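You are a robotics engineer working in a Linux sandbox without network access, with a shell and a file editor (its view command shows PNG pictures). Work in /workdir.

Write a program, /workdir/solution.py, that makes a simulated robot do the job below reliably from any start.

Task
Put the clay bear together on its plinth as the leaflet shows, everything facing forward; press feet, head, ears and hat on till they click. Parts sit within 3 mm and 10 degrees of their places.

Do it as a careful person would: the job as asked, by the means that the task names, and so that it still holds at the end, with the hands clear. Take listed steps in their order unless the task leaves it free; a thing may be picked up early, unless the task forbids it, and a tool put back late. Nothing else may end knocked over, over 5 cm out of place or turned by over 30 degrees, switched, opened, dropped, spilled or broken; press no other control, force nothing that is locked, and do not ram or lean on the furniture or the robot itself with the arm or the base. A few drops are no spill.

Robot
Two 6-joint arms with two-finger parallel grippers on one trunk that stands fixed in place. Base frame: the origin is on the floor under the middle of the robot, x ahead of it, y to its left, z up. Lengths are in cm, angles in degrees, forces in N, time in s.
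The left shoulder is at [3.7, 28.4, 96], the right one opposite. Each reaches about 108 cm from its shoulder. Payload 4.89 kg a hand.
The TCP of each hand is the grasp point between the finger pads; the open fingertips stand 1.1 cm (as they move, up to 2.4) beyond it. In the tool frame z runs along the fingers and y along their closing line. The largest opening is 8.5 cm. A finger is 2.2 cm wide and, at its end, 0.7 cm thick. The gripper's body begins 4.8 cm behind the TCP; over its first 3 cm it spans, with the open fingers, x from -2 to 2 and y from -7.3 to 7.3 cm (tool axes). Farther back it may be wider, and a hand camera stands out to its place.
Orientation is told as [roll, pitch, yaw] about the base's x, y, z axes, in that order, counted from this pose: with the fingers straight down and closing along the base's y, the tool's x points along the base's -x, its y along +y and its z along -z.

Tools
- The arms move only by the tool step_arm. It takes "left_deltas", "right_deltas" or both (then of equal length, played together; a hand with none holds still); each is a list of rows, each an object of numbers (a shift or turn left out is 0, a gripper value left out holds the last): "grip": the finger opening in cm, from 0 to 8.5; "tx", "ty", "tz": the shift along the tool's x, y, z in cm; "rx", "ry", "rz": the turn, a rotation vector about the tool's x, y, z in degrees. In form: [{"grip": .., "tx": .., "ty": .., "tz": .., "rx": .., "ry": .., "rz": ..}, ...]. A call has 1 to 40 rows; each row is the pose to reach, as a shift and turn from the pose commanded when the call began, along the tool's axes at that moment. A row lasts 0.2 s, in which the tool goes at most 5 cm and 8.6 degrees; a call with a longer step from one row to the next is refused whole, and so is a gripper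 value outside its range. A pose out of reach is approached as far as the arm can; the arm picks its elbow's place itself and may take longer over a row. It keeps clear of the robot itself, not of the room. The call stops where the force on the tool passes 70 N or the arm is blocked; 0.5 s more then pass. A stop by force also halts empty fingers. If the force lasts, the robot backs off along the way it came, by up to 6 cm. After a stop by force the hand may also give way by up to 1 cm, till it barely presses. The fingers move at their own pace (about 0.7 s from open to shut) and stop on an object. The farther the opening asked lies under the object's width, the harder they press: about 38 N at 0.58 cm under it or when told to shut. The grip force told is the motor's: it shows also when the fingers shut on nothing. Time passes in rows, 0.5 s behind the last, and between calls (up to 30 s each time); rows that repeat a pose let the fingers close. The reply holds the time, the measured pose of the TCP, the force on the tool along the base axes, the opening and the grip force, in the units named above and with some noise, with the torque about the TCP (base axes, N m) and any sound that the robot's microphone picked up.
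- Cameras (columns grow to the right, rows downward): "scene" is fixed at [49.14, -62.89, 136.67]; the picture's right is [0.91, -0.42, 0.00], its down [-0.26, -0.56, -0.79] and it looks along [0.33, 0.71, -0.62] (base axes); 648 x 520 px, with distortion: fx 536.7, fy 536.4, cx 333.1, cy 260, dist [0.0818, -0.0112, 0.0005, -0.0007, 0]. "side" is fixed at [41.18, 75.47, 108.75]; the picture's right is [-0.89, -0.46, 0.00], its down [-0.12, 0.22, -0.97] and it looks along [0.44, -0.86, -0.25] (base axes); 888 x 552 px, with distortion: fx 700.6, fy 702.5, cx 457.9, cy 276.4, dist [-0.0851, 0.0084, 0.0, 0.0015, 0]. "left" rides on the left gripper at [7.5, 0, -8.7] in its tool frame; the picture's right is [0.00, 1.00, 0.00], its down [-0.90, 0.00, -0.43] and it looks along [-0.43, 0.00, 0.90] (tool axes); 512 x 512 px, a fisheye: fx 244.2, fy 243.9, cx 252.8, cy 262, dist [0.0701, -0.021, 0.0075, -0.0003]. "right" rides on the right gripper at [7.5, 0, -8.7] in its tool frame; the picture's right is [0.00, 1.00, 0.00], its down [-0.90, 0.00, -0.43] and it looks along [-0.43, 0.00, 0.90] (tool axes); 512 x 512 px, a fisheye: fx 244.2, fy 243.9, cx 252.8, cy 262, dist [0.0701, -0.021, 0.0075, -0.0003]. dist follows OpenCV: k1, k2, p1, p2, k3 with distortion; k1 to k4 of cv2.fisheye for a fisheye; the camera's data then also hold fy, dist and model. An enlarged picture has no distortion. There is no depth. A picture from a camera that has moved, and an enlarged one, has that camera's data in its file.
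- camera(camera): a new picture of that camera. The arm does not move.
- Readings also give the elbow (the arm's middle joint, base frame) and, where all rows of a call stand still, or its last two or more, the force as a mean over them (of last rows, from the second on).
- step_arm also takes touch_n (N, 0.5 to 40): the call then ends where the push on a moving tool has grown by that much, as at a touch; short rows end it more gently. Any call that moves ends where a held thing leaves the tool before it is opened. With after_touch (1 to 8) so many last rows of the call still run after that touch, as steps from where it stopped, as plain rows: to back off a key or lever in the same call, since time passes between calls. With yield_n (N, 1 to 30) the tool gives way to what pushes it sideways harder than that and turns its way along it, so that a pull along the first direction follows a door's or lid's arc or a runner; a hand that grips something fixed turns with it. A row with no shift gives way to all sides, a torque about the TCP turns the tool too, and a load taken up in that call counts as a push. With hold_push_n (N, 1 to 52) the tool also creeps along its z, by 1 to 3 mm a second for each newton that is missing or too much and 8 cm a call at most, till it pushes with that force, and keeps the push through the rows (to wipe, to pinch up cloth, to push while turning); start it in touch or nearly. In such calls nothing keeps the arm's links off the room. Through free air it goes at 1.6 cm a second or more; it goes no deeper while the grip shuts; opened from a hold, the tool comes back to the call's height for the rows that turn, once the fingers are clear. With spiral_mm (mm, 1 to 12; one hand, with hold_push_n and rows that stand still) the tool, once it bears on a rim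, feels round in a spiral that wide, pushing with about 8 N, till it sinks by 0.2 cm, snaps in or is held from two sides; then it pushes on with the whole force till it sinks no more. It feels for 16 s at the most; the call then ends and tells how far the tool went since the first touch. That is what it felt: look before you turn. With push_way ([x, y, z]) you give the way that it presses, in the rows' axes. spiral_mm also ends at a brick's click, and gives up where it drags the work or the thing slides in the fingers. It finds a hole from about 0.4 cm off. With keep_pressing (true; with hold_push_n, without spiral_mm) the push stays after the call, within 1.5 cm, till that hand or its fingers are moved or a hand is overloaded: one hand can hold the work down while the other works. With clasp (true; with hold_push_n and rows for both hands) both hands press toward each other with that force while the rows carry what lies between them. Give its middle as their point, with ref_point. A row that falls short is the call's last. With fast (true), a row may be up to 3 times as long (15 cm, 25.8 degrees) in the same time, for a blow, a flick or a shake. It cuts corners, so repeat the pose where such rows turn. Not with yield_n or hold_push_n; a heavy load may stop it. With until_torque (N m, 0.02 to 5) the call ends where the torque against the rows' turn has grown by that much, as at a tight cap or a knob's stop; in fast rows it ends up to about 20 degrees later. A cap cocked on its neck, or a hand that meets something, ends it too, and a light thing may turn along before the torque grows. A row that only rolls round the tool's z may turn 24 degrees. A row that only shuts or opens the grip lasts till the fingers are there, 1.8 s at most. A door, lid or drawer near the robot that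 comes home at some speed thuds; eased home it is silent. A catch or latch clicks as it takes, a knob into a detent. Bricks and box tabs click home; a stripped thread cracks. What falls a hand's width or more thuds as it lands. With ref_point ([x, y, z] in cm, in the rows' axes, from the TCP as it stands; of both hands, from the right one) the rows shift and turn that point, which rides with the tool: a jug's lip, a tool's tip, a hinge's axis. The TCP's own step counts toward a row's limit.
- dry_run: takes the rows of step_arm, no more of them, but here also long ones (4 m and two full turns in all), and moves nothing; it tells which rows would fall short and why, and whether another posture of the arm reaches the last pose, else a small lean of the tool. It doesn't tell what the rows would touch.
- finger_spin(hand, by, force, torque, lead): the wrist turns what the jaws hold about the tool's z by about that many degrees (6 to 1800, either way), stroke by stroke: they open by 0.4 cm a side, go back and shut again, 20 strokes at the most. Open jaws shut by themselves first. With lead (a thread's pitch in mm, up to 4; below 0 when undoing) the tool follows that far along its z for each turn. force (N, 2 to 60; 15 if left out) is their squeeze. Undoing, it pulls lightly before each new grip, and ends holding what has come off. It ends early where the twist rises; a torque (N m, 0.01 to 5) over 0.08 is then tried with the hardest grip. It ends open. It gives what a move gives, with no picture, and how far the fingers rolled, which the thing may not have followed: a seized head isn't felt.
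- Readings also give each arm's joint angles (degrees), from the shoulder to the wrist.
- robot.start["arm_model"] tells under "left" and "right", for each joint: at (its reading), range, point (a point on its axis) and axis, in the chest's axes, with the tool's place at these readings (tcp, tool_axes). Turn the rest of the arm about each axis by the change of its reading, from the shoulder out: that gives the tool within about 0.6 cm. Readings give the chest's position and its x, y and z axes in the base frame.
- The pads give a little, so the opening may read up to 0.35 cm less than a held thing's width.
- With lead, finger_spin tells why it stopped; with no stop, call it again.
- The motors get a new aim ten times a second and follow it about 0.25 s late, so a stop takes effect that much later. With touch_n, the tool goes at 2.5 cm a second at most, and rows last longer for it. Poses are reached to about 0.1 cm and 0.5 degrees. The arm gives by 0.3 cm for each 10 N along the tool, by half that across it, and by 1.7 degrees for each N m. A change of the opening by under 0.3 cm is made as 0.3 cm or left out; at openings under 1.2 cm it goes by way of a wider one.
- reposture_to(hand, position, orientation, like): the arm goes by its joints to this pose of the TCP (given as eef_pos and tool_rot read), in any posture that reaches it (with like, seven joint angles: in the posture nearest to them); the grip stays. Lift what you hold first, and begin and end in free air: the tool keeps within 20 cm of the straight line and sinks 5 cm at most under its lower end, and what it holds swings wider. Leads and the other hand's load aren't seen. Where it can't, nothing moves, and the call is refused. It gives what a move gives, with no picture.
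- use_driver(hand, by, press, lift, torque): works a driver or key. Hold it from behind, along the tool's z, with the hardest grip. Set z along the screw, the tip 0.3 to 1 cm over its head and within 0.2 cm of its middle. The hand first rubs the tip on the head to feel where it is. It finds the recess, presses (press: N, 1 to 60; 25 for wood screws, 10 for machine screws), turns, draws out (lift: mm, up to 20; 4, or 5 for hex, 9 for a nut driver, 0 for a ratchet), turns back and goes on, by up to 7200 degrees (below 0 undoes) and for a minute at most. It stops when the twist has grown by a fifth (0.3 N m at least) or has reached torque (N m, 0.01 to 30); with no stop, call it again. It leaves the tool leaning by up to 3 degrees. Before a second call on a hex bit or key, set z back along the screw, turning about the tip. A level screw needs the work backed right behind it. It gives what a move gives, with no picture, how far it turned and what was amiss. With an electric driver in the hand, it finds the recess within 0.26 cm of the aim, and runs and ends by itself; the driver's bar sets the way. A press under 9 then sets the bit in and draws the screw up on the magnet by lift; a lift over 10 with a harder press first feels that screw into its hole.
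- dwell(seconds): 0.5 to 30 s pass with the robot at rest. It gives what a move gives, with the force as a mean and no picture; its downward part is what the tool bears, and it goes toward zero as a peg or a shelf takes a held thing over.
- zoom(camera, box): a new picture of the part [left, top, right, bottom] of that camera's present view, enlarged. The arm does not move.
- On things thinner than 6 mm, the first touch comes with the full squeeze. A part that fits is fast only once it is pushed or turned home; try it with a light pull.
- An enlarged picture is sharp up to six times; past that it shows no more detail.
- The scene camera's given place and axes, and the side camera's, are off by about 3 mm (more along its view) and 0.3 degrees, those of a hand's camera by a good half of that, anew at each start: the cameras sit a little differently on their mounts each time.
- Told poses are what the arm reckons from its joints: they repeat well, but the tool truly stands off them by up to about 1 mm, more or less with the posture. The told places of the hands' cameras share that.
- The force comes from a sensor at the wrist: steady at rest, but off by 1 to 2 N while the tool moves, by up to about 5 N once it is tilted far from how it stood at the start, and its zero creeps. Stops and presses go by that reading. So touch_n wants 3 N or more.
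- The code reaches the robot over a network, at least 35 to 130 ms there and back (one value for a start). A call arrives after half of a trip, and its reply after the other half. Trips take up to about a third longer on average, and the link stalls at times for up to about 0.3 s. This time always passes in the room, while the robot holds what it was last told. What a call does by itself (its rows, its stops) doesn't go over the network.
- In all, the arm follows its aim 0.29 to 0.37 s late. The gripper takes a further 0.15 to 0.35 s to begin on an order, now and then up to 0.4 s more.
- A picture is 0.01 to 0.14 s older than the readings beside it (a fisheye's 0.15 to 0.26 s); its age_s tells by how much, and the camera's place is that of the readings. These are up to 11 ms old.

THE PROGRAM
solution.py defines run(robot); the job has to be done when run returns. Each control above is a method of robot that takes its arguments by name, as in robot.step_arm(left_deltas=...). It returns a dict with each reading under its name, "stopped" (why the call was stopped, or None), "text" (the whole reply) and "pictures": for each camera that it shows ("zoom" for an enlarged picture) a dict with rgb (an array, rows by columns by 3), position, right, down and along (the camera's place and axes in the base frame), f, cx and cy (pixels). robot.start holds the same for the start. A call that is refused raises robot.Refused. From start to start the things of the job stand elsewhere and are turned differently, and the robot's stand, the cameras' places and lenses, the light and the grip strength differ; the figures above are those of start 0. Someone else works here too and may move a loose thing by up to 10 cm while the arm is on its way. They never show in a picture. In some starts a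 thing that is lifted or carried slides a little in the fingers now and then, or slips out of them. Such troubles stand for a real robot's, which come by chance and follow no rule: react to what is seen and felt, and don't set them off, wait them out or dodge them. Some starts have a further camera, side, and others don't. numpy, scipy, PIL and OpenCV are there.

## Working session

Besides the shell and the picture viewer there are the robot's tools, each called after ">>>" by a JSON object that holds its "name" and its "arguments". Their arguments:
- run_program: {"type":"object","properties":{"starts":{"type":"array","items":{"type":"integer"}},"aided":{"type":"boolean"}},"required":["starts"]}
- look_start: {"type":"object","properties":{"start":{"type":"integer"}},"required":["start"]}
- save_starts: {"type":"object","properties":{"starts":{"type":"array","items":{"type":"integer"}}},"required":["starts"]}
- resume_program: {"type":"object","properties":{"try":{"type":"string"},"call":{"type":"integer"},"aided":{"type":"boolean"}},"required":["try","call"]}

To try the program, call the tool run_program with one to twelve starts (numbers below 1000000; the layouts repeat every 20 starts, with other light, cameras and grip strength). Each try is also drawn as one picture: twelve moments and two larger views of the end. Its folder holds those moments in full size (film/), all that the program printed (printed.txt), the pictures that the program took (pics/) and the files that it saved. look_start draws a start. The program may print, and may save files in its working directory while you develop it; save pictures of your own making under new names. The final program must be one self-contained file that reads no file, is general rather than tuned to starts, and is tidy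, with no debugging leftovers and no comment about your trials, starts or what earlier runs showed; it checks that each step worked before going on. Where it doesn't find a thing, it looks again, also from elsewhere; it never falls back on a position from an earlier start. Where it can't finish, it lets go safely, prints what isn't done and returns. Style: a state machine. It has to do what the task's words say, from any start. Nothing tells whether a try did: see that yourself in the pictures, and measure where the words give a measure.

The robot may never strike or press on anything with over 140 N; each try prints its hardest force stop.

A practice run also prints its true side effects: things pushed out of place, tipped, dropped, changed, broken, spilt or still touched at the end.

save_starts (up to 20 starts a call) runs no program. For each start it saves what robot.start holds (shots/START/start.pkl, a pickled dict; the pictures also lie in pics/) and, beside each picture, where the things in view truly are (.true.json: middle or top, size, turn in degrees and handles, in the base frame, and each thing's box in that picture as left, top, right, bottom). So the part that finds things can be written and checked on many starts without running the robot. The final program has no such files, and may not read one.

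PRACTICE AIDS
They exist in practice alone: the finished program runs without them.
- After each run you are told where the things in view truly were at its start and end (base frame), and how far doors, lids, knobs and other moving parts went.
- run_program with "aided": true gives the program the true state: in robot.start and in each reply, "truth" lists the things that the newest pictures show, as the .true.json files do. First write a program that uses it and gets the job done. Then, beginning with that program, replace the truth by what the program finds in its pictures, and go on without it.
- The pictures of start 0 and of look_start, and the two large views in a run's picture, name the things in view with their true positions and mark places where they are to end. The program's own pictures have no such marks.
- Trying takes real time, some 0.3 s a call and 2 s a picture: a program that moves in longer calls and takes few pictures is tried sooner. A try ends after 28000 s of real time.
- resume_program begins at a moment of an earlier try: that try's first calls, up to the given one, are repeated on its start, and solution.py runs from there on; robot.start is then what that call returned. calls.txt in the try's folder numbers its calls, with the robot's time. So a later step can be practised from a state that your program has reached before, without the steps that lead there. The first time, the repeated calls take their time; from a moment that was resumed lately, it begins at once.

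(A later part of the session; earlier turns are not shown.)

>>> {"name": "run_program", "arguments": {"starts": [0], "aided": true}}

```text
start 0: the program ran to its end; ended at 222 s after 105 calls; force stops 1, the hardest at 71 N; side effects: none; picture: runs/006_start0/film.png
truly, at the start (base frame, cm): bear body middle [80.3, 14.4, 76.3], turned -111.0 degrees; bear arm middle [72.7, 25.0, 75.5], turned -171.0 degrees; bear arm middle [91.6, 31.2, 75.5], turned 45.0 degrees; bow collar middle [88.0, -15.6, 74.0], turned 78.0 degrees; bear foot middle [87.6, 9.9, 74.5], turned 87.0 degrees; bear foot middle [93.4, 12.0, 74.5], turned -166.0 degrees; bear head middle [75.5, -20.0, 76.1], turned -110.0 degrees; bear ear middle [70.9, -3.7, 74.2], turned 140.0 degrees; bear ear middle [66.5, -28.4, 74.2], turned 178.0 degrees; party hat middle [82.7, -25.0, 74.2], turned -67.0 degrees; heart blank middle [69.7, -47.0, 73.9], turned -90.0 degrees; round plinth middle [81.8, -4.0, 78.7], turned -90.0 degrees; bear blank middle [69.9, -55.0, 73.9], turned -90.0 degrees
truly, at the end (base frame, cm): bear body middle [82.3, -4.0, 78.1], turned -89.0 degrees; bear arm middle [83.0, 1.6, 77.3], turned -97.0 degrees; bear arm middle [81.0, -13.0, 74.2], turned -109.0 degrees; bow collar middle [88.0, -15.6, 74.0], turned 78.0 degrees; bear foot middle [78.0, -6.3, 76.3], turned -89.0 degrees; bear foot middle [78.7, -1.6, 76.8], turned -85.0 degrees; bear head middle [75.5, -20.0, 76.1], turned -110.0 degrees; bear ear middle [70.9, -3.7, 74.2], turned 140.0 degrees; bear ear middle [66.5, -28.4, 74.2], turned 178.0 degrees; party hat middle [82.7, -25.0, 74.2], turned -67.0 degrees; heart blank middle [69.7, -47.0, 73.9], turned -90.0 degrees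; bear blank middle [69.9, -55.0, 73.9], turned -90.0 degrees; star blank middle [70.0, -63.0, 73.9], turned -90.0 degrees; anvil pad middle [81.3, -51.0, 74.1], turned -90.0 degrees
s the tool got"}
    left to go 1.956
   rest: t=180.7 pos=[83.0, 1.74, 80.57] F=[-0.3, 0.0, -0.4] tq=[0.0, -0.04, 0.03] w=2.21 sq=37.7  {'stops so far': '1, the hardest at 71 N'}
   open: t=182.2 pos=[83.0, 1.73, 80.57] F=[-0.2, -0.1, -0.2] tq=[0.01, -0.03, 0.03] w=2.88 sq=0.1  {'stops so far': '1, the hardest at 71 N'}
   away: t=184.8 pos=[82.88, 1.77, 85.62] F=[-0.4, 0.0, -0.6] tq=[0.0, -0.04, -0.01] w=2.88 sq=0.0  {'stops so far': '1, the hardest at 71 N'}
 done [-0.246  0.051  0.137] rot [ 0.  -0.  -0.7] 0.17 0.0
 pre arm [91.701 31.332 73.569] rot [-0.1  0.3 45.3] 0.7128712871287128
   down: t=194.1 pos=[91.83, 31.48, 77.58] F=[-0.1, -0.4, -0.1] tq=[0.05, 0.02, 0.04] w=3.55 sq=0.1  {'stops so far': '1, the hardest at 71 N'}
    want [91.86 31.49 77.58]
   shut: t=195.6 pos=[91.83, 31.48, 77.59] F=[0.2, -0.4, -0.3] tq=[0.04, 0.08, 0.04] w=2.21 sq=37.6  {'stops so far': '1, the hardest at 71 N'}
   lift: t=197.7 pos=[91.87, 31.53, 81.56] F=[-0.2, 0.0, -0.6] tq=[0.01, -0.01, 0.02] w=2.21 sq=37.5  {'stops so far': '1, the hardest at 71 N'}
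 held [-0.044 -0.039  0.101] rot [-0.4 -0.4 -0.6] 0.7723214285714286
  !! out of reach [ 27.  76.   0.  76.  90. -70.]
  !! out of reach [ 27.  84.   0.  84.  90. -70.]
 hover [82.249 -4.271 75.371] rot [ -0.1   0.  -97.4] 0.17 | slid [ 0.142  0.106 -0.225] rot [ 0.8 -1.5 -1.2] 0.41
    off [-0.461 -0.01   0.083] rot [-0.4 -1.2  1. ]
 hover [82.257 -4.288 75.35 ] rot [ -0.1   0.  -96.6] 0.18 | slid [-0.061  0.    -0.184] rot [-1.   2.5  1.6] 0.42
    off [-0.011 -0.035 -0.044] rot [-0.2  0.4 -0.3]
   in: t=209.6 pos=[81.45, -9.86, 81.02] F=[-0.2, -0.4, -0.5] tq=[0.06, -0.02, 0.03] w=2.21 sq=37.2 stopped in row 3 (left hand): the force on the tool changed by as much {'stops so far': '1, the hardest at 71 N', 'stopped in row 3 (left hand)': "the force on the tool changed by as much as was asked; the commanded pose now lies on the row's line, as far along as the tool got"}
    left to go 2.048
   rest: t=210.5 pos=[81.44, -9.88, 81.01] F=[-0.3, -0.4, -0.4] tq=[0.05, -0.03, 0.03] w=2.21 sq=37.5  {'stops so far': '1, the hardest at 71 N'}
   open: t=212.3 pos=[81.44, -9.87, 80.92] F=[-0.1, -0.3, -0.3] tq=[0.03, -0.01, 0.03] w=2.88 sq=0.1  {'stops so far': '1, the hardest at 71 N'}
   away: t=214.8 pos=[81.43, -9.9, 85.95] F=[0.0, -0.2, -0.4] tq=[0.01, 0.0, 0.0] w=2.88 sq=0.1  {'stops so far': '1, the hardest at 71 N'}
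 done [ 0.322 -0.008  0.064] rot [0.  0.1 0.4] 0.17 0.0
  !! out of reach [ 26.  72.   0.  73.  89. -70.]
```

```bash
cd /workdir && ls -la . src dev runs && cat runs/006_start0/printed.txt
```

```text
.:
total 80
drwxr-xr-x  9 agent agent  4096 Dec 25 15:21 .
drwxr-xr-x 22 root  root   4096 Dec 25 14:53 ..
drwxr-xr-x  2 agent agent  4096 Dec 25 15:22 dev
drwxr-xr-x  2 agent agent  4096 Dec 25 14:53 pics
drwxr-xr-x  7 agent agent  4096 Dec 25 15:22 runs
drwxr-xr-x 22 agent agent  4096 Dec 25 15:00 shots
-rw-r--r--  1 agent agent 37735 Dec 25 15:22 solution.py
drwxr-xr-x  2 agent agent  4096 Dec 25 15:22 src
drwxr-xr-x  3 agent agent  4096 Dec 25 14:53 start0
drwxr-xr-x  2 agent agent  4096 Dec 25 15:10 view

dev:
total 76
drwxr-xr-x 2 agent agent  4096 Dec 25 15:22 .
drwxr-xr-x 9 agent agent  4096 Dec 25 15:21 ..
-rw-r--r-- 1 agent agent  4101 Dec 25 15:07 base.py
-rw-r--r-- 1 agent agent  1811 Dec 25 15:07 e1.py
-rw-r--r-- 1 agent agent  1392 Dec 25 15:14 e2.py
-rw-r--r-- 1 agent agent  1117 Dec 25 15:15 grid.py
-rw-r--r-- 1 agent agent   571 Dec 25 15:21 load.py
-rw-r--r-- 1 agent agent 10925 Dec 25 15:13 shapefit.py
-rw-r--r-- 1 agent agent  5023 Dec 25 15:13 shapefit2.py
-rw-r--r-- 1 agent agent  1292 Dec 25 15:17 shapefit3.py
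-rw-r--r-- 1 agent agent   700 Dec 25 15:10 sheet.py
-rw-r--r-- 1 agent agent  1571 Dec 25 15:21 t1.py
-rw-r--r-- 1 agent agent   833 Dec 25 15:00 truth.py
-rw-r--r-- 1 agent agent  5806 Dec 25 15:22 x1.py

runs:
total 28
drwxr-xr-x 7 agent agent 4096 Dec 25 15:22 .
drwxr-xr-x 9 agent agent 4096 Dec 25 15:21 ..
drwxr-xr-x 4 agent agent 4096 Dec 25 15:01 002_start0
drwxr-xr-x 4 agent agent 4096 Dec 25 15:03 003_start0
drwxr-xr-x 4 agent agent 4096 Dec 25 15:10 004_start0
drwxr-xr-x 4 agent agent 4096 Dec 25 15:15 005_start0
drwxr-xr-x 4 agent agent 4096 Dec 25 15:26 006_start0

src:
total 48
drwxr-xr-x 2 agent agent  4096 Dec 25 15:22 .
drwxr-xr-x 9 agent agent  4096 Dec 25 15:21 ..
-rw-r--r-- 1 agent agent  2340 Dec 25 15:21 a_geometry.py
-rw-r--r-- 1 agent agent  8818 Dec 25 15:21 b_shapes.py
-rw-r--r-- 1 agent agent  4934 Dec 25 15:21 c_robot_model.py
-rw-r--r-- 1 agent agent 12282 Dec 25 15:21 d_vision.py
-rw-r--r-- 1 agent agent  3555 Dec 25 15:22 e_hand.py
calib [81.869 -3.931 73.428] rot [ -0.1   0.1 -90.1] [ 0.086 -0.039 -0.096] rot [ 0.   0.  -0.1]
 pre foot [87.606  9.931 73.551] rot [ 0.1  0.1 87.2] 0.6983471074380165
   down: t=36.6 pos=[87.65, 9.91, 76.24] F=[0.1, 0.2, -0.1] tq=[-0.03, 0.02, 0.06] w=4.01 sq=0.0  
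    want [87.61  9.93 76.24]
   shut: t=38.1 pos=[87.65, 9.91, 76.26] F=[0.1, 0.0, -0.1] tq=[0.01, 0.01, 0.05] w=2.57 sq=38.3  
   lift: t=40.2 pos=[87.6, 9.89, 80.21] F=[0.0, 0.3, -0.2] tq=[-0.07, 0.01, 0.0] w=2.57 sq=38.2  
 held [-0.016 -0.016  0.087] rot [ 0.1  0.4 -0. ] 0.782608695652174
 hover [81.917 -3.95  73.494] rot [ -0.1  -0.1 -90.7] 0.6 | slid [-0.003  0.109  0.022] rot [-0.6  0.2  0.1] 0.59
    off [-0.035 -0.018  0.018] rot [-0.3  0.4 -0.4]
 hover [81.93  -3.934 73.498] rot [ -0.2  -0.1 -90.5] 0.53 | slid [-0.026  0.009 -0.067] rot [-0.4  0.5 -0.8] 0.47
    off [ 0.    -0.013 -0.016] rot [-0.4 -0.2  0.5]
   in: t=56.7 pos=[77.81, -6.07, 78.17] F=[0.3, 0.1, 1.1] tq=[-0.03, 0.04, 0.04] w=2.57 sq=37.8 stopped in row 10 (left hand): the force on the tool changed by as muc {'stopped in row 10 (left hand)': "the force on the tool changed by as much as was asked; the commanded pose now lies on the row's line, as far along as the tool got"}
    left to go 0.097
   press8: t=58.8 pos=[77.83, -6.08, 78.16] F=[0.5, -0.1, 1.7] tq=[0.0, 0.05, 0.03] w=2.57 sq=38.1 stopped in row 7 (left hand): the force on the tool changed by as much {'stopped in row 7 (left hand)': "the force on the tool changed by as much as was asked; the commanded pose now lies on the row's line, as far along as the tool got"}
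    left to go 0.087
   press14: t=61.5 pos=[77.86, -6.11, 78.13] F=[-2.5, 1.2, 13.2] tq=[0.04, 0.12, 0.03] w=2.57 sq=37.6  
    left to go 0.057
   press22: t=64.6 pos=[77.82, -6.1, 78.02] F=[-6.9, 4.2, 28.9] tq=[0.17, 0.23, 0.01] w=2.57 sq=37.9  {'heard': 'snap'}
    left to go -0.053
   press32: t=68.4 pos=[77.9, -6.14, 77.74] F=[-8.5, 4.3, 44.3] tq=[0.49, 0.39, 0.06] w=2.59 sq=37.9  
    left to go -0.333
   press45: t=72.1 pos=[77.92, -6.16, 77.73] F=[-3.5, 1.6, 4.6] tq=[0.14, 0.14, 0.04] w=2.59 sq=37.5 stopped in row 16 (left hand): the force on the tool passed its limit  {'heard': 'pop', 'stops so far': '1, the hardest at 71 N', 'stopped in row 16 (left hand)': 'the force on the tool passed its limit at 71 N (the readings are from after the stop); the commanded pose is now the measured one'}
    left to go -0.343
   rest: t=73.0 pos=[77.92, -6.16, 77.73] F=[-2.9, 1.6, 4.1] tq=[0.13, 0.15, 0.04] w=2.59 sq=37.7  {'stops so far': '1, the hardest at 71 N'}
   open: t=74.8 pos=[77.92, -6.16, 77.74] F=[-0.1, -0.4, -0.1] tq=[0.03, 0.02, 0.01] w=3.31 sq=0.0  {'heard': 'snap', 'stops so far': '1, the hardest at 71 N'}
   away: t=77.3 pos=[77.96, -6.08, 82.53] F=[0.4, -0.3, -0.3] tq=[0.05, 0.08, 0.0] w=3.31 sq=0.0  {'stops so far': '1, the hardest at 71 N'}
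 done [ 0.062 -0.009  0.108] rot [-0.2 -0.   1.1] 0.57 0.67
  !! out of reach [ 11.  76.   0.  76.  90. -65.]
  !! out of reach [ 11.  83.   0.  83.  90. -65.]
 pre foot [93.461 12.053 73.544] rot [   0.    -0.2 -165.8] 0.7975206611570248
   down: t=88.7 pos=[93.55, 12.03, 76.24] F=[0.3, -0.3, 0.1] tq=[0.02, 0.04, 0.02] w=4.03 sq=0.1  {'stops so far': '1, the hardest at 71 N'}
    want [93.46 12.06 76.24]
   shut: t=90.3 pos=[93.55, 12.03, 76.25] F=[0.2, -0.3, 0.2] tq=[0.02, 0.02, 0.02] w=2.57 sq=37.6  {'stops so far': '1, the hardest at 71 N'}
   lift: t=91.8 pos=[93.45, 12.07, 78.59] F=[0.4, -0.2, -0.7] tq=[0.03, 0.05, -0.01] w=2.57 sq=37.9  {'left hand out of reach, approached as far as the arm can': 'row 4 (row 4: joint 3 at its end (1 is at the shoulder); short by 0.8 cm and 0.0 degrees)', 'stops so far': '1, the hardest at 71 N'}
 held [-0.158  0.01   0.057] rot [-0.  -0.1  0.1] 0.7449392712550608
  !! out of reach [ 11.  82.   0.  82.  90. -65.]
 hover [81.985 -3.965 73.456] rot [  0.3  -0.2 -93.4] 0.73 | slid [ 0.064  0.046 -0.005] rot [-1.1 -0.1  0.2] 0.62
    off [-0.017 -0.028  0.043] rot [-0.2  0.  -0.1]
 hover [81.977 -4.001 73.442] rot [  0.3  -0.1 -95.2] 0.62 | slid [ 0.005 -0.043  0.01 ] rot [-0.1  0.4 -0.3] 0.32
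    off [0.042 0.075 0.016] rot [-0.1  0.1 -0.1]
   in: t=102.5 pos=[78.27, -1.47, 78.74] F=[-0.1, 0.1, 0.6] tq=[0.0, -0.04, 0.02] w=2.57 sq=37.6 stopped in row 5 (left hand): the force on the tool changed by as much {'stops so far': '1, the hardest at 71 N', 'stopped in row 5 (left hand)': "the force on the tool changed by as much as was asked; the commanded pose now lies on the row's line, as far along as the tool got"}
    left to go 0.763
   press8: t=104.6 pos=[78.28, -1.48, 78.74] F=[0.2, 0.0, 1.1] tq=[0.0, -0.04, 0.02] w=2.57 sq=38.1 stopped in row 7 (left hand): the force on the tool changed by as much {'stops so far': '1, the hardest at 71 N', 'stopped in row 7 (left hand)': "the force on the tool changed by as much as was asked; the commanded pose now lies on the row's line, as far along as the tool got"}
    left to go 0.763
   press14: t=107.3 pos=[78.32, -1.51, 78.72] F=[-2.3, 0.9, 13.0] tq=[0.04, 0.06, 0.0] w=2.57 sq=37.8  {'stops so far': '1, the hardest at 71 N'}
    left to go 0.743
   press22: t=110.4 pos=[78.59, -1.64, 78.4] F=[2.8, -1.7, 22.6] tq=[-0.05, -0.01, 0.04] w=2.57 sq=38.2  {'stops so far': '1, the hardest at 71 N'}
    left to go 0.421
   press32: t=114.1 pos=[78.51, -1.69, 77.73] F=[-1.9, -1.8, 32.6] tq=[0.15, 0.16, 0.05] w=2.57 sq=37.8  {'stops so far': '1, the hardest at 71 N'}
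    left to go -0.249
   press45: t=118.7 pos=[78.52, -1.69, 77.72] F=[-10.8, 2.8, 63.3] tq=[0.32, 0.61, 0.05] w=2.59 sq=38.0  {'stops so far': '1, the hardest at 71 N'}
    left to go -0.259
   rest: t=119.6 pos=[78.52, -1.69, 77.72] F=[-10.7, 2.9, 63.4] tq=[0.29, 0.62, 0.07] w=2.59 sq=37.6  {'stops so far': '1, the hardest at 71 N'}
   open: t=121.8 pos=[78.61, -1.71, 77.75] F=[0.0, -0.2, -0.1] tq=[0.03, 0.01, 0.04] w=3.29 sq=0.1  {'stops so far': '1, the hardest at 71 N'}
   away: t=124.3 pos=[78.12, -1.47, 79.13] F=[-0.1, -0.3, -0.6] tq=[0.03, 0.0, 0.0] w=3.19 sq=0.1  {'stops so far': '1, the hardest at 71 N'}
 done [ 0.05  -0.017 -0.039] rot [0.2 0.1 0.2] 0.66 0.0
 pre body [80.326 14.43  73.562] rot [ 1.000e-01  0.000e+00 -1.113e+02] 0.6141732283464567
   down: t=136.4 pos=[80.32, 14.46, 78.54] F=[-0.1, -0.4, 0.4] tq=[0.05, 0.0, 0.03] w=6.19 sq=0.0  {'stops so far': '1, the hardest at 71 N'}
    want [80.32 14.42 78.5 ]
   shut: t=138.3 pos=[80.31, 14.46, 78.56] F=[-0.3, 0.0, 0.2] tq=[0.0, -0.02, 0.02] w=4.8 sq=37.2  {'stops so far': '1, the hardest at 71 N'}
   lift: t=140.4 pos=[80.33, 14.46, 82.52] F=[0.3, -0.7, -1.5] tq=[0.12, 0.07, -0.01] w=4.8 sq=37.4  {'stops so far': '1, the hardest at 71 N'}
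 held [0.015 0.09  0.036] rot [ 0.  -0.2  0. ] 0.6026785714285714
 hover [81.91  -3.963 73.452] rot [ -0.   -0.1 -96. ] 0.63 | slid [ 0.024 -0.026  0.051] rot [-0.1  0.2 -0.1] 0.42
    off [-0.056 -0.01   0.012] rot [-0.1 -0.1 -0.4]
 hover [81.926 -3.946 73.443] rot [ -0.1   0.  -96.7] 0.67 | slid [-0.067  0.009 -0.009] rot [-0.2  0.1 -0. ] 0.43
    off [-0.01  -0.012  0.052] rot [-0.1  0.  -0.1]
   in: t=149.4 pos=[82.21, -3.93, 88.7] F=[0.4, 0.0, 0.7] tq=[-0.01, 0.02, 0.03] w=4.8 sq=37.7 stopped in row 4 (left hand): the force on the tool changed by as much {'stops so far': '1, the hardest at 71 N', 'stopped in row 4 (left hand)': "the force on the tool changed by as much as was asked; the commanded pose now lies on the row's line, as far along as the tool got"}
    left to go 8.438
   rest: t=150.3 pos=[82.21, -3.93, 88.7] F=[0.3, -0.1, 0.2] tq=[0.03, 0.04, 0.03] w=4.8 sq=37.6  {'stops so far': '1, the hardest at 71 N'}
   open: t=152.1 pos=[82.25, -3.95, 88.71] F=[0.2, -0.1, 0.0] tq=[0.01, 0.02, 0.02] w=5.52 sq=0.1  {'stops so far': '1, the hardest at 71 N'}
   away: t=154.6 pos=[82.22, -3.95, 93.66] F=[0.4, -0.2, -0.6] tq=[0.01, 0.07, 0.01] w=5.52 sq=0.0  {'stops so far': '1, the hardest at 71 N'}
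 done [-0.02   0.032  0.04 ] rot [ 0.1  0.1 -0.1] 0.48 0.0
 pre arm [72.841 25.113 73.534] rot [-3.000e-01 -1.000e-01 -1.713e+02] 0.6268656716417911
   down: t=165.3 pos=[73.06, 25.18, 77.52] F=[0.0, -0.3, 0.2] tq=[0.05, 0.01, 0.04] w=3.6 sq=0.0  {'stops so far': '1, the hardest at 71 N'}
    want [73.05 25.15 77.55]
   shut: t=166.6 pos=[73.06, 25.18, 77.53] F=[0.1, -0.3, 0.0] tq=[0.06, 0.03, 0.04] w=2.21 sq=37.6  {'stops so far': '1, the hardest at 71 N'}
   lift: t=168.7 pos=[73.04, 25.16, 81.53] F=[0.1, -0.3, -0.7] tq=[0.03, 0.03, 0.01] w=2.21 sq=37.9  {'stops so far': '1, the hardest at 71 N'}
 held [ 0.006 -0.04   0.195] rot [-0.1  0.4  0.3] 0.7247706422018348
 hover [82.325 -3.992 75.342] rot [ -0.1   0.  -96.7] 0.0 | slid [-0.  0.  0.] rot [-0. -0.  0.] 0.0
    off [-0.031  0.075  0.398] rot [-0.2 -0.5  0.3]
 hover [82.327 -3.973 75.396] rot [ -0.1  -0.  -98.4] 0.26 | slid [ 0.009  0.077 -0.111] rot [-1.   0.2 -0.8] 0.42
    off [ 0.009  0.019 -0.054] rot [-0.  -0.4 -0.1]
   in: t=179.8 pos=[83.01, 1.72, 80.57] F=[-0.2, -0.1, -0.2] tq=[0.01, -0.03, 0.03] w=2.21 sq=37.9 stopped in row 4 (left hand): the force on the tool changed by as much {'stops so far': '1, the hardest at 71 N', 'stopped in row 4 (left hand)': "the force on the tool changed by as much as was asked; the commanded pose now lies on the row's line, as far along as the tool got"}
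    left to go 1.956
   rest: t=180.7 pos=[83.0, 1.74, 80.57] F=[-0.3, 0.0, -0.4] tq=[0.0, -0.04, 0.03] w=2.21 sq=37.7  {'stops so far': '1, the hardest at 71 N'}
   open: t=182.2 pos=[83.0, 1.73, 80.57] F=[-0.2, -0.1, -0.2] tq=[0.01, -0.03, 0.03] w=2.88 sq=0.1  {'stops so far': '1, the hardest at 71 N'}
   away: t=184.8 pos=[82.88, 1.77, 85.62] F=[-0.4, 0.0, -0.6] tq=[0.0, -0.04, -0.01] w=2.88 sq=0.0  {'stops so far': '1, the hardest at 71 N'}
 done [-0.246  0.051  0.137] rot [ 0.  -0.  -0.7] 0.17 0.0
 pre arm [91.701 31.332 73.569] rot [-0.1  0.3 45.3] 0.7128712871287128
   down: t=194.1 pos=[91.83, 31.48, 77.58] F=[-0.1, -0.4, -0.1] tq=[0.05, 0.02, 0.04] w=3.55 sq=0.1  {'stops so far': '1, the hardest at 71 N'}
    want [91.86 31.49 77.58]
   shut: t=195.6 pos=[91.83, 31.48, 77.59] F=[0.2, -0.4, -0.3] tq=[0.04, 0.08, 0.04] w=2.21 sq=37.6  {'stops so far': '1, the hardest at 71 N'}
   lift: t=197.7 pos=[91.87, 31.53, 81.56] F=[-0.2, 0.0, -0.6] tq=[0.01, -0.01, 0.02] w=2.21 sq=37.5  {'stops so far': '1, the hardest at 71 N'}
 held [-0.044 -0.039  0.101] rot [-0.4 -0.4 -0.6] 0.7723214285714286
  !! out of reach [ 27.  76.   0.  76.  90. -70.]
  !! out of reach [ 27.  84.   0.  84.  90. -70.]
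 hover [82.249 -4.271 75.371] rot [ -0.1   0.  -97.4] 0.17 | slid [ 0.142  0.106 -0.225] rot [ 0.8 -1.5 -1.2] 0.41
    off [-0.461 -0.01   0.083] rot [-0.4 -1.2  1. ]
 hover [82.257 -4.288 75.35 ] rot [ -0.1   0.  -96.6] 0.18 | slid [-0.061  0.    -0.184] rot [-1.   2.5  1.6] 0.42
    off [-0.011 -0.035 -0.044] rot [-0.2  0.4 -0.3]
   in: t=209.6 pos=[81.45, -9.86, 81.02] F=[-0.2, -0.4, -0.5] tq=[0.06, -0.02, 0.03] w=2.21 sq=37.2 stopped in row 3 (left hand): the force on the tool changed by as much {'stops so far': '1, the hardest at 71 N', 'stopped in row 3 (left hand)': "the force on the tool changed by as much as was asked; the commanded pose now lies on the row's line, as far along as the tool got"}
    left to go 2.048
   rest: t=210.5 pos=[81.44, -9.88, 81.01] F=[-0.3, -0.4, -0.4] tq=[0.05, -0.03, 0.03] w=2.21 sq=37.5  {'stops so far': '1, the hardest at 71 N'}
   open: t=212.3 pos=[81.44, -9.87, 80.92] F=[-0.1, -0.3, -0.3] tq=[0.03, -0.01, 0.03] w=2.88 sq=0.1  {'stops so far': '1, the hardest at 71 N'}
   away: t=214.8 pos=[81.43, -9.9, 85.95] F=[0.0, -0.2, -0.4] tq=[0.01, 0.0, 0.0] w=2.88 sq=0.1  {'stops so far': '1, the hardest at 71 N'}
 done [ 0.322 -0.008  0.064] rot [0.  0.1 0.4] 0.17 0.0
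  !! out of reach [ 26.  72.   0.  73.  89. -70.]
```

```bash
cd /workdir && cat src/a_geometry.py src/b_shapes.py src/c_robot_model.py
```

```text
"""Put the clay bear together on its plinth, in the order of the leaflet.

Every part has a measured 3D shape.  Its pose, on the table, in the fingers or on
the figure, comes from fitting that shape's outline to the hand cameras' pictures.
A planner picks the arm, the grip and a free way; a state machine runs the steps.

Lengths are in cm, angles in degrees unless a name says otherwise, poses are 4x4.
A part's own frame has x across, -y to its front and z up from its underside.
"""
import copy
import itertools
from dataclasses import dataclass, field

import cv2
import numpy as np
from scipy.ndimage import gaussian_filter1d
from scipy.spatial import ConvexHull
from scipy.spatial.transform import Rotation

# ------------------------------------------------------------------ geometry

X, Y, Z = np.eye(3)


def rotation(vector_rad):
    return cv2.Rodrigues(np.asarray(vector_rad, float))[0]


def rotation_vector(R):
    return Rotation.from_matrix(R[:3, :3]).as_rotvec()


def turn(axis, degrees):
    return rotation(np.radians(degrees) * np.asarray(axis, float))


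def pose(R=None, at=(0, 0, 0)):
    T = np.eye(4)
    if R is not None:
        T[:3, :3] = R
    T[:3, 3] = at
    return T


def inverse(T):
    return pose(T[:3, :3].T, -T[:3, :3].T @ T[:3, 3])


def apply(T, points):
    return np.asarray(points) @ T[:3, :3].T + T[:3, 3]


def shifted(T, by):
    return pose(T[:3, :3], T[:3, 3] + by)


def turned(T, R, about):
    return pose(R @ T[:3, :3], about + R @ (T[:3, 3] - about))


def length(v):
    return float(np.linalg.norm(v))


def unit(v):
    return np.asarray(v, float) / (length(v) + 1e-12)


def angle(a, b):
    return float(np.degrees(np.arccos(np.clip(unit(a) @ unit(b), -1, 1))))


def twist(A, B):
    """The angle of the turn that takes pose A to pose B."""
    return float(np.degrees(np.arccos(np.clip((np.sum(A[:3, :3] * B[:3, :3]) - 1) / 2, -1, 1))))


def aligning(a, b):
    """The shortest turn that takes direction a to direction b."""
    return turn(unit(np.cross(a, b)), angle(a, b))


def between(A, B, share):
    R = A[:3, :3] @ rotation(share * rotation_vector(A[:3, :3].T @ B[:3, :3]))
    return pose(R, A[:3, 3] + share * (B[:3, 3] - A[:3, 3]))


def heading(degrees):
    return turn(Z, degrees)[:, 0]


def bearing(v):
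    return float(np.degrees(np.arctan2(v[1], v[0])))


# -------------------------------------------------------------------- shapes

class Solid:
    """A convex piece.  Its ink names the colour channel in which it stands out."""

    def __init__(self, ink, points):
        self.ink, self.points = ink, np.asarray(points, float)
        self.planes = np.unique(ConvexHull(self.points).equations.round(5), axis=0)
        self.centre = (self.points.min(0) + self.points.max(0)) / 2
        self.radius = float(np.linalg.norm(self.points - self.centre, axis=1).max())

    def hides(self, points, eye, shrink):
        """Which points have this piece between them and the eye."""
        rays = eye - points
        off = np.linalg.norm(np.cross(self.centre - points, rays), axis=1)
        near = off < (self.radius + 0.1) * np.linalg.norm(rays, axis=1)
        hidden = np.zeros(len(points), bool)
        if near.any():
            height = points[near] @ self.planes[:, :3].T + self.planes[:, 3] + shrink
            rate = rays[near] @ self.planes[:, :3].T + 1e-12
            meet = -height / rate
            hidden[near] = np.where(rate < 0, meet, 0).max(1) < np.where(rate > 0, meet, 1).min(1)
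        return hidden

    def skin(self, step):
        """Points spread over the surface, about a step apart."""
        corners = self.points[ConvexHull(self.points).simplices]
        found = []
        for a, b, c in corners:
            n = int(max(length(b - a), length(c - a), length(c - b)) / step * 1.5) + 1
            i, j = np.triu_indices(n + 1)
            found.append(a + np.outer(i, b - a) / n + np.outer(n - j, c - a) / n)
        found = np.vstack(found)
        return found[np.unique((found / step).round(), axis=0, return_index=True)[1]]


@dataclass
class Mark:
    """A painted patch or the mouth of a hole: its rim, and points inside with their areas."""
    ink: str
    painted: bool
    rim: np.ndarray
    rim_normals: np.ndarray
    inside: np.ndarray
    inside_normals: np.ndarray
    areas: np.ndarray


class Shape:
    def __init__(self, solids, marks=(), step=0.25):
        self.solids, self.marks = solids, list(marks)
        self.points = np.vstack([s.points for s in solids])
        self.centre = (self.points.min(0) + self.points.max(0)) / 2
        self.radius = float(np.linalg.norm(self.points - self.centre, axis=1).max())
        self.skin = np.vstack([s.skin(step) for s in solids])
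        self.corners = self.points[ConvexHull(self.points).vertices]
        self.sparse = self.skin[np.unique((self.skin / 0.9).round(), axis=0, return_index=True)[1]]


def oval(a, b, power, sides):
    t = np.arange(sides) * 2 * np.pi / sides
    r = (abs(np.cos(t)) ** power + abs(np.sin(t)) ** power) ** (-1 / power)
    return np.c_[a * r * np.cos(t), b * r * np.sin(t)]


def loft(a, b, power, profile, sides=40):
    """A rounded-oval section, scaled at each height as the profile's (z, scale) pairs say."""
    section = oval(a, b, power, sides)
    return np.vstack([np.c_[section * scale, np.full(sides, z)] for z, scale in profile])


def block(centre, half, yaw=0):
    return np.array(list(itertools.product((-1, 1), repeat=3))) * half @ turn(Z, yaw).T + centre


def peg(radius, height):
    return loft(radius, radius, 2, [(0, 1), (height - 0.08, 1), (height, 1 - 0.06 / radius)], 20)


def patch(solid, facing, across, z, half_across, half_z, painted=True):
    """An elliptic mark on the side of the solid that faces this way."""
    facing = np.asarray(facing, float)
    side = abs(np.cross(Z, facing))
    planes = solid.planes[solid.planes[:, :3] @ facing > 0.01]

    def onto(flat):
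        base = np.outer(flat[:, 0] + across, side) + np.outer(flat[:, 1] + z, Z)
        out = -(base @ planes[:, :3].T + planes[:, 3]) / (planes[:, :3] @ facing)
        return base + np.outer(out.min(1) + 0.012, facing), planes[out.argmin(1), :3]

    rim = oval(half_across, half_z, 2, 28)
    inside, normals = onto(np.vstack([rim[::2] * 0.8, rim[::3] * 0.5, rim[::7] * 0.2]))
    areas = np.pi * half_across * half_z / len(inside) / np.maximum(normals @ facing, 0.4)
    return Mark("-red", painted, *onto(rim), inside, normals, areas)


def mouth(ink, outline, z, facing):
    """The mouth of a hole in a flat top or underside."""
    rim = np.c_[outline, np.full(len(outline), z)]
    normals = np.tile(facing, (len(rim), 1))
    areas = np.full(len(rim), ConvexHull(outline).volume / len(rim))
    return Mark(ink, False, rim, normals, rim * (0.6, 0.6, 1), normals, areas)


PLINTH_TOP, POST_TOP, POST_Y = 1.9, 10.46, 0.4
FOOT_PEG, FOOT_PEG_HEIGHT = (2.2, -3.92), 0.72
BODY_HEIGHT, BODY_SIDE, DOWEL_Z, DOWEL_END = 5.6, 2.8, 4.1, 4.8
ARM_HOLE_Z, ARM_HALF = 2.8, 0.7
COLLAR_HEIGHT, HEAD_HEIGHT, HEAD_PEG_X, HEAD_PEG_HEIGHT = 0.9, 4.6, 2.1, 0.69


def make_shapes():
    square = np.array([(-0.48, -0.48), (0.48, -0.48), (0.48, 0.48), (-0.48, 0.48)])
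    post = np.vstack([block((0, POST_Y, z), (half, half, 0))
                      for z, half in ((PLINTH_TOP, 0.45), (POST_TOP - 0.2, 0.45), (POST_TOP, 0.31))])
    disc = loft(6.4, 6.4, 2, [(0, 0.975), (0.16, 1), (PLINTH_TOP - 0.16, 1), (PLINTH_TOP, 0.975)], 80)
    plinth = Shape([Solid("-light", disc), Solid("any", post)]
                   + [Solid("light", peg(0.28, FOOT_PEG_HEIGHT) + (s * FOOT_PEG[0], FOOT_PEG[1], PLINTH_TOP))
                      for s in (-1, 1)], step=0.35)

    lump = Solid("red", loft(1.3, 1.6, 2.38, [
        (0, 0.9), (0.08, 0.965), (0.21, 1), (0.95, 1), (1.2, 0.977), (1.45, 0.9), (1.65, 0.776),
        (1.8, 0.626), (1.9, 0.47), (1.96, 0.31), (2, 0.08)]))
    foot = Shape([lump], [patch(lump, -Y, 0, 0.61, 0.505, 0.365), patch(lump, -Y, 0, 1.315, 0.18, 0.19),
                          patch(lump, -Y, -0.54, 1.165, 0.18, 0.19), patch(lump, -Y, 0.54, 1.165, 0.18, 0.19),
                          mouth("-red", oval(0.31, 0.31, 2, 20), 0, -Z)])

    trunk = Solid("red", loft(BODY_SIDE, 2.4, 2.32, [(0, 0.825), (1, 1), (4.63, 0.993), (BODY_HEIGHT, 0.757)], 56))
    dowels = [Solid("any", peg(0.28, DOWEL_END - 2.75) @ turn(Y, 90 * s).T + (2.75 * s, 0, DOWEL_Z)) for s in (-1, 1)]
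    body = Shape([trunk] + dowels, [patch(trunk, -Y, 0, 2.555, 2.015, 2.07),
                                    mouth("-red", square, BODY_HEIGHT, Z), mouth("-red", square, 0, -Z)], step=0.3)

    limb = Solid("red", loft(0.71, 1.15, 2.97, [
        (0, 0.8), (0.1, 0.95), (0.3, 0.995), (0.6, 1), (3, 0.92), (3.3, 0.885), (3.55, 0.783),
        (3.75, 0.616), (3.85, 0.46), (3.9, 0.22)]))
    arm = Shape([limb], [patch(limb, s * X, 0, 0.91, 0.6, 0.57) for s in (-1, 1)]
                + [patch(limb, s * X, 0, ARM_HOLE_Z, 0.355, 0.355, painted=False) for s in (-1, 1)])

    ring = loft(2.1, 2.1, 2, [(0, 0.94), (0.13, 1), (0.77, 1), (COLLAR_HEIGHT, 0.94)], 56)
    collar = Shape([Solid("blue", ring), Solid("yellow", block((0, -2.56, 0.45), (0.31, 0.39, 0.25)))]
                   + [Solid("blue", block((0.93 * s, -2.33, 0.45), (0.57, 0.4, 0.38), -5.4 * s)) for s in (-1, 1)],
                   [mouth("-blue", square, COLLAR_HEIGHT, Z), mouth("-blue", square, 0, -Z)])

    skull = Solid("red", loft(3.5, 2.3, 2.8, [
        (0, 0.635), (0.04, 0.724), (0.16, 0.815), (0.36, 0.892), (0.61, 0.95), (0.9, 0.987), (1.22, 1),
        (3.76, 1), (3.99, 0.992), (4.19, 0.97), (4.36, 0.934), (4.49, 0.886), (4.57, 0.83), (HEAD_HEIGHT, 0.764)], 56))
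    head = Shape([skull] + [Solid("-red", peg(0.25, HEAD_PEG_HEIGHT) + (s * HEAD_PEG_X, 0, HEAD_HEIGHT))
                            for s in (-1, 0, 1)],
                 [patch(skull, -Y, 1.31 * s, 2.75, 0.745, 0.47) for s in (-1, 1)]
                 + [patch(skull, -Y, 2.025 * s, 1.61, 0.49, 0.39) for s in (-1, 1)]
                 + [mouth("-red", square, 0, -Z)], step=0.3)

    lobe = Solid("red", loft(0.985, 0.67, 2.47, [
        (0, 0.935), (0.95, 1), (1.25, 0.975), (1.5, 0.875), (1.68, 0.742), (1.83, 0.563), (1.93, 0.37), (1.98, 0.17)]))
    ear = Shape([lobe], [patch(lobe, -Y, 0, 0.945, 0.54, 0.558), mouth("-red", oval(0.28, 0.28, 2, 20), 0, -Z)], step=0.2)

    t = np.linspace(0.15, np.pi - 0.15, 8)
    hat = Shape([Solid("yellow", loft(0.9, 0.9, 2, [(0, 1), (1.03, 1), (3.05, 0.195)], 36)),
                 Solid("-yellow", loft(0.415, 0.415, 2, np.c_[3.3 - 0.415 * np.cos(t), np.sin(t)], 16))],
                [mouth("-yellow", oval(0.28, 0.28, 2, 20), 0, -Z)], step=0.2)
    return dict(plinth=plinth, foot=foot, body=body, arm=arm, collar=collar, head=head, ear=ear, hat=hat)


SHAPES = make_shapes()


@dataclass(eq=False)
class Thing:
    kind: str
    pose: np.ndarray
    shape: Shape = None
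    sure: bool = False

    def __post_init__(self):
        self.shape = self.shape or SHAPES[self.kind]

    @property
    def centre(self):
        return apply(self.pose, self.shape.centre)

    def at(self, T):
        return Thing(self.kind, T, self.shape, self.sure)


# ------------------------------------------------------- the robot's own build

FINGERS_DOWN = np.diag([-1.0, 1.0, -1.0])
LENS = pose(turn(Y, -25.49) @ np.array([[0, -1, 0], [1, 0, 0], [0, 0, 1.0]]), (7.5, 0, -8.7))
WIDEST, PAD_HALF, PAD_LENGTH = 8.5, 1.1, 3.75


def fingertip(width):
    """How far the fingertips stand beyond the TCP at this opening."""
    return float(np.sqrt(5.7 ** 2 - (width / 2 - 0.57) ** 2) - 3.26)


def hand_boxes(width):
    """The hand as boxes in the tool frame: low and high corners.  The first four are the fingers."""
    h, tip = width / 2, fingertip(width)
    root = tip - PAD_LENGTH
    paired = [(PAD_HALF, h, h + 0.7, root, tip),
              (0.75, h + 0.7, h + 1.35, root, tip - 0.6),
              (1.5, h, h + 3.3, tip - 5.6, root),
              (1.95, min(h, 0.4 + 0.6 * h), min(h + 4.6, 7.5), -4.8, max(tip - 4.6, -4.7))]
    boxes = [((-x, min(s * y0, s * y1), z0), (x, max(s * y0, s * y1), z1))
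             for x, y0, y1, z0, z1 in paired for s in (-1, 1)]
    boxes += [((-2, -7.4, -9.4), (2, 7.4, -4.8)), ((-3.8, -3.8, -30), (3.8, 3.8, -10)),
              ((-5.5, -1.5, -12.2), (-2, 1.5, -8.3)), ((3.7, -1.5, -12.9), (9.9, 1.5, -8.3))]
    return np.array(boxes).transpose(1, 0, 2)


def tool_pose(reading, side):
    roll, pitch, yaw = reading[side + "_tool_rot"]
    return pose(turn(Z, yaw) @ turn(Y, pitch) @ turn(X, roll) @ FINGERS_DOWN, reading[side + "_eef_pos"])


class Kinematics:
    """One arm with its elbow up and its wrist unflipped.  The right arm is the left one mirrored."""

    def __init__(self, start, side):
        model = start["arm_model"][side]
        used = [0, 1, 3, 4, 5, 6]
        self.mirror = np.array([1, 1 if side == "left" else -1, 1.0])
        p = (np.array(model["point"])[used] + start["chest position"]) * self.mirror
        tcp = (np.array(model["tcp"]) + start["chest position"]) * self.mirror
        across, axis5, axis6 = (np.array(model["axis"][i]) * self.mirror for i in (1, 5, 6))
        wrist = p[5] + axis6 * ((p[4] - p[5]) @ axis6)
        flat = np.eye(3) - np.outer(across, across)
        self.base = p[0]
        self.upper, self.fore = length(flat @ (p[2] - p[0])), length(flat @ (p[3] - p[2]))
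        self.aside = abs((wrist - p[0]) @ across)
        self.link, self.tool = abs((wrist - p[4]) @ axis5), length(tcp - wrist)
        self.limits = np.array(model["range"], float)[used] + [
            (5, -5), (5, -5), (12, -8), (5, -5), (0, 0), (4, -4)]
        self.limits[4] = (14, 164)

    def frames(self, q):
        """The elbow, the forearm's end, the two wrist centres and the tool's axes, for the left arm."""
        R1 = turn(Z, -q[0])
        elbow = self.base + self.upper * (R1 @ turn(Y, q[1]))[:, 2]
        end = elbow + self.fore * (R1 @ turn(Y, q[1] + q[2]))[:, 2]
        R4 = R1 @ turn(Y, q[1] + q[2] - q[3])
        first = end - self.aside * R1[:, 1]
        R = R4 @ turn(X, q[4] - 90) @ turn(Z, q[5]) @ FINGERS_DOWN
        return elbow, end, first, first + self.link * R4[:, 0], R

    def forward(self, q):
        *_, wrist, R = self.frames(q)
        return pose(self.mirror[:, None] * R * self.mirror, (wrist + self.tool * R[:, 2]) * self.mirror)

    def bones(self, q):
        """The forearm and the wrist housings as balls: centres and radii."""
        elbow, end, first, wrist, _ = self.frames(q)
        rods = [(elbow, end, 7, 5.5), (end, first, 4, 5.0), (first - 0.2 * (wrist - first), wrist, 4, 4.6)]
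        centres = np.vstack([np.linspace(a, b, n) for a, b, n, _ in rods]) * self.mirror
        return centres, np.concatenate([np.full(n, r) for _, _, n, r in rods])

    def solve(self, T, strict=True):
        """The joint angles for a pose of the tool, or None when it is out of reach."""
        R = self.mirror[:, None] * T[:3, :3] * self.mirror
        wrist = T[:3, 3] * self.mirror - self.tool * R[:, 2] - self.base
        far = np.hypot(wrist[0], wrist[1])
        if far < self.aside + 5:
            return None
        q1 = -bearing(wrist) - np.degrees(np.arcsin(self.aside / far))
        R1 = turn(Z, -q1)
        way = R1.T @ R[:, 2]
        q5 = 90 + np.degrees(np.arcsin(np.clip(way[1], -1, 1)))
        pitch = np.degrees(np.arctan2(-way[0], -way[2]))
        R4 = R1 @ turn(Y, pitch)
        q6 = bearing(((R4 @ turn(X, q5 - 90)).T @ R @ FINGERS_DOWN)[:, 0])
        out, _, up = R1.T @ (wrist - self.link * R4[:, 0])
        bend = (out ** 2 + up ** 2 - self.upper ** 2 - self.fore ** 2) / (2 * self.upper * self.fore)
        if strict and abs(bend) > 1:
            return None
        q3 = np.arccos(np.clip(bend, -1, 1))
        q2 = np.degrees(np.arctan2(out, up) - np.arctan2(self.fore * np.sin(q3), self.upper + self.fore * np.cos(q3)))
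        q = np.array([q1, q2, np.degrees(q3), q2 + np.degrees(q3) - pitch, q5, q6])
        if strict and ((q < self.limits[:, 0]) | (q > self.limits[:, 1])).any():
            return None
        return q
```

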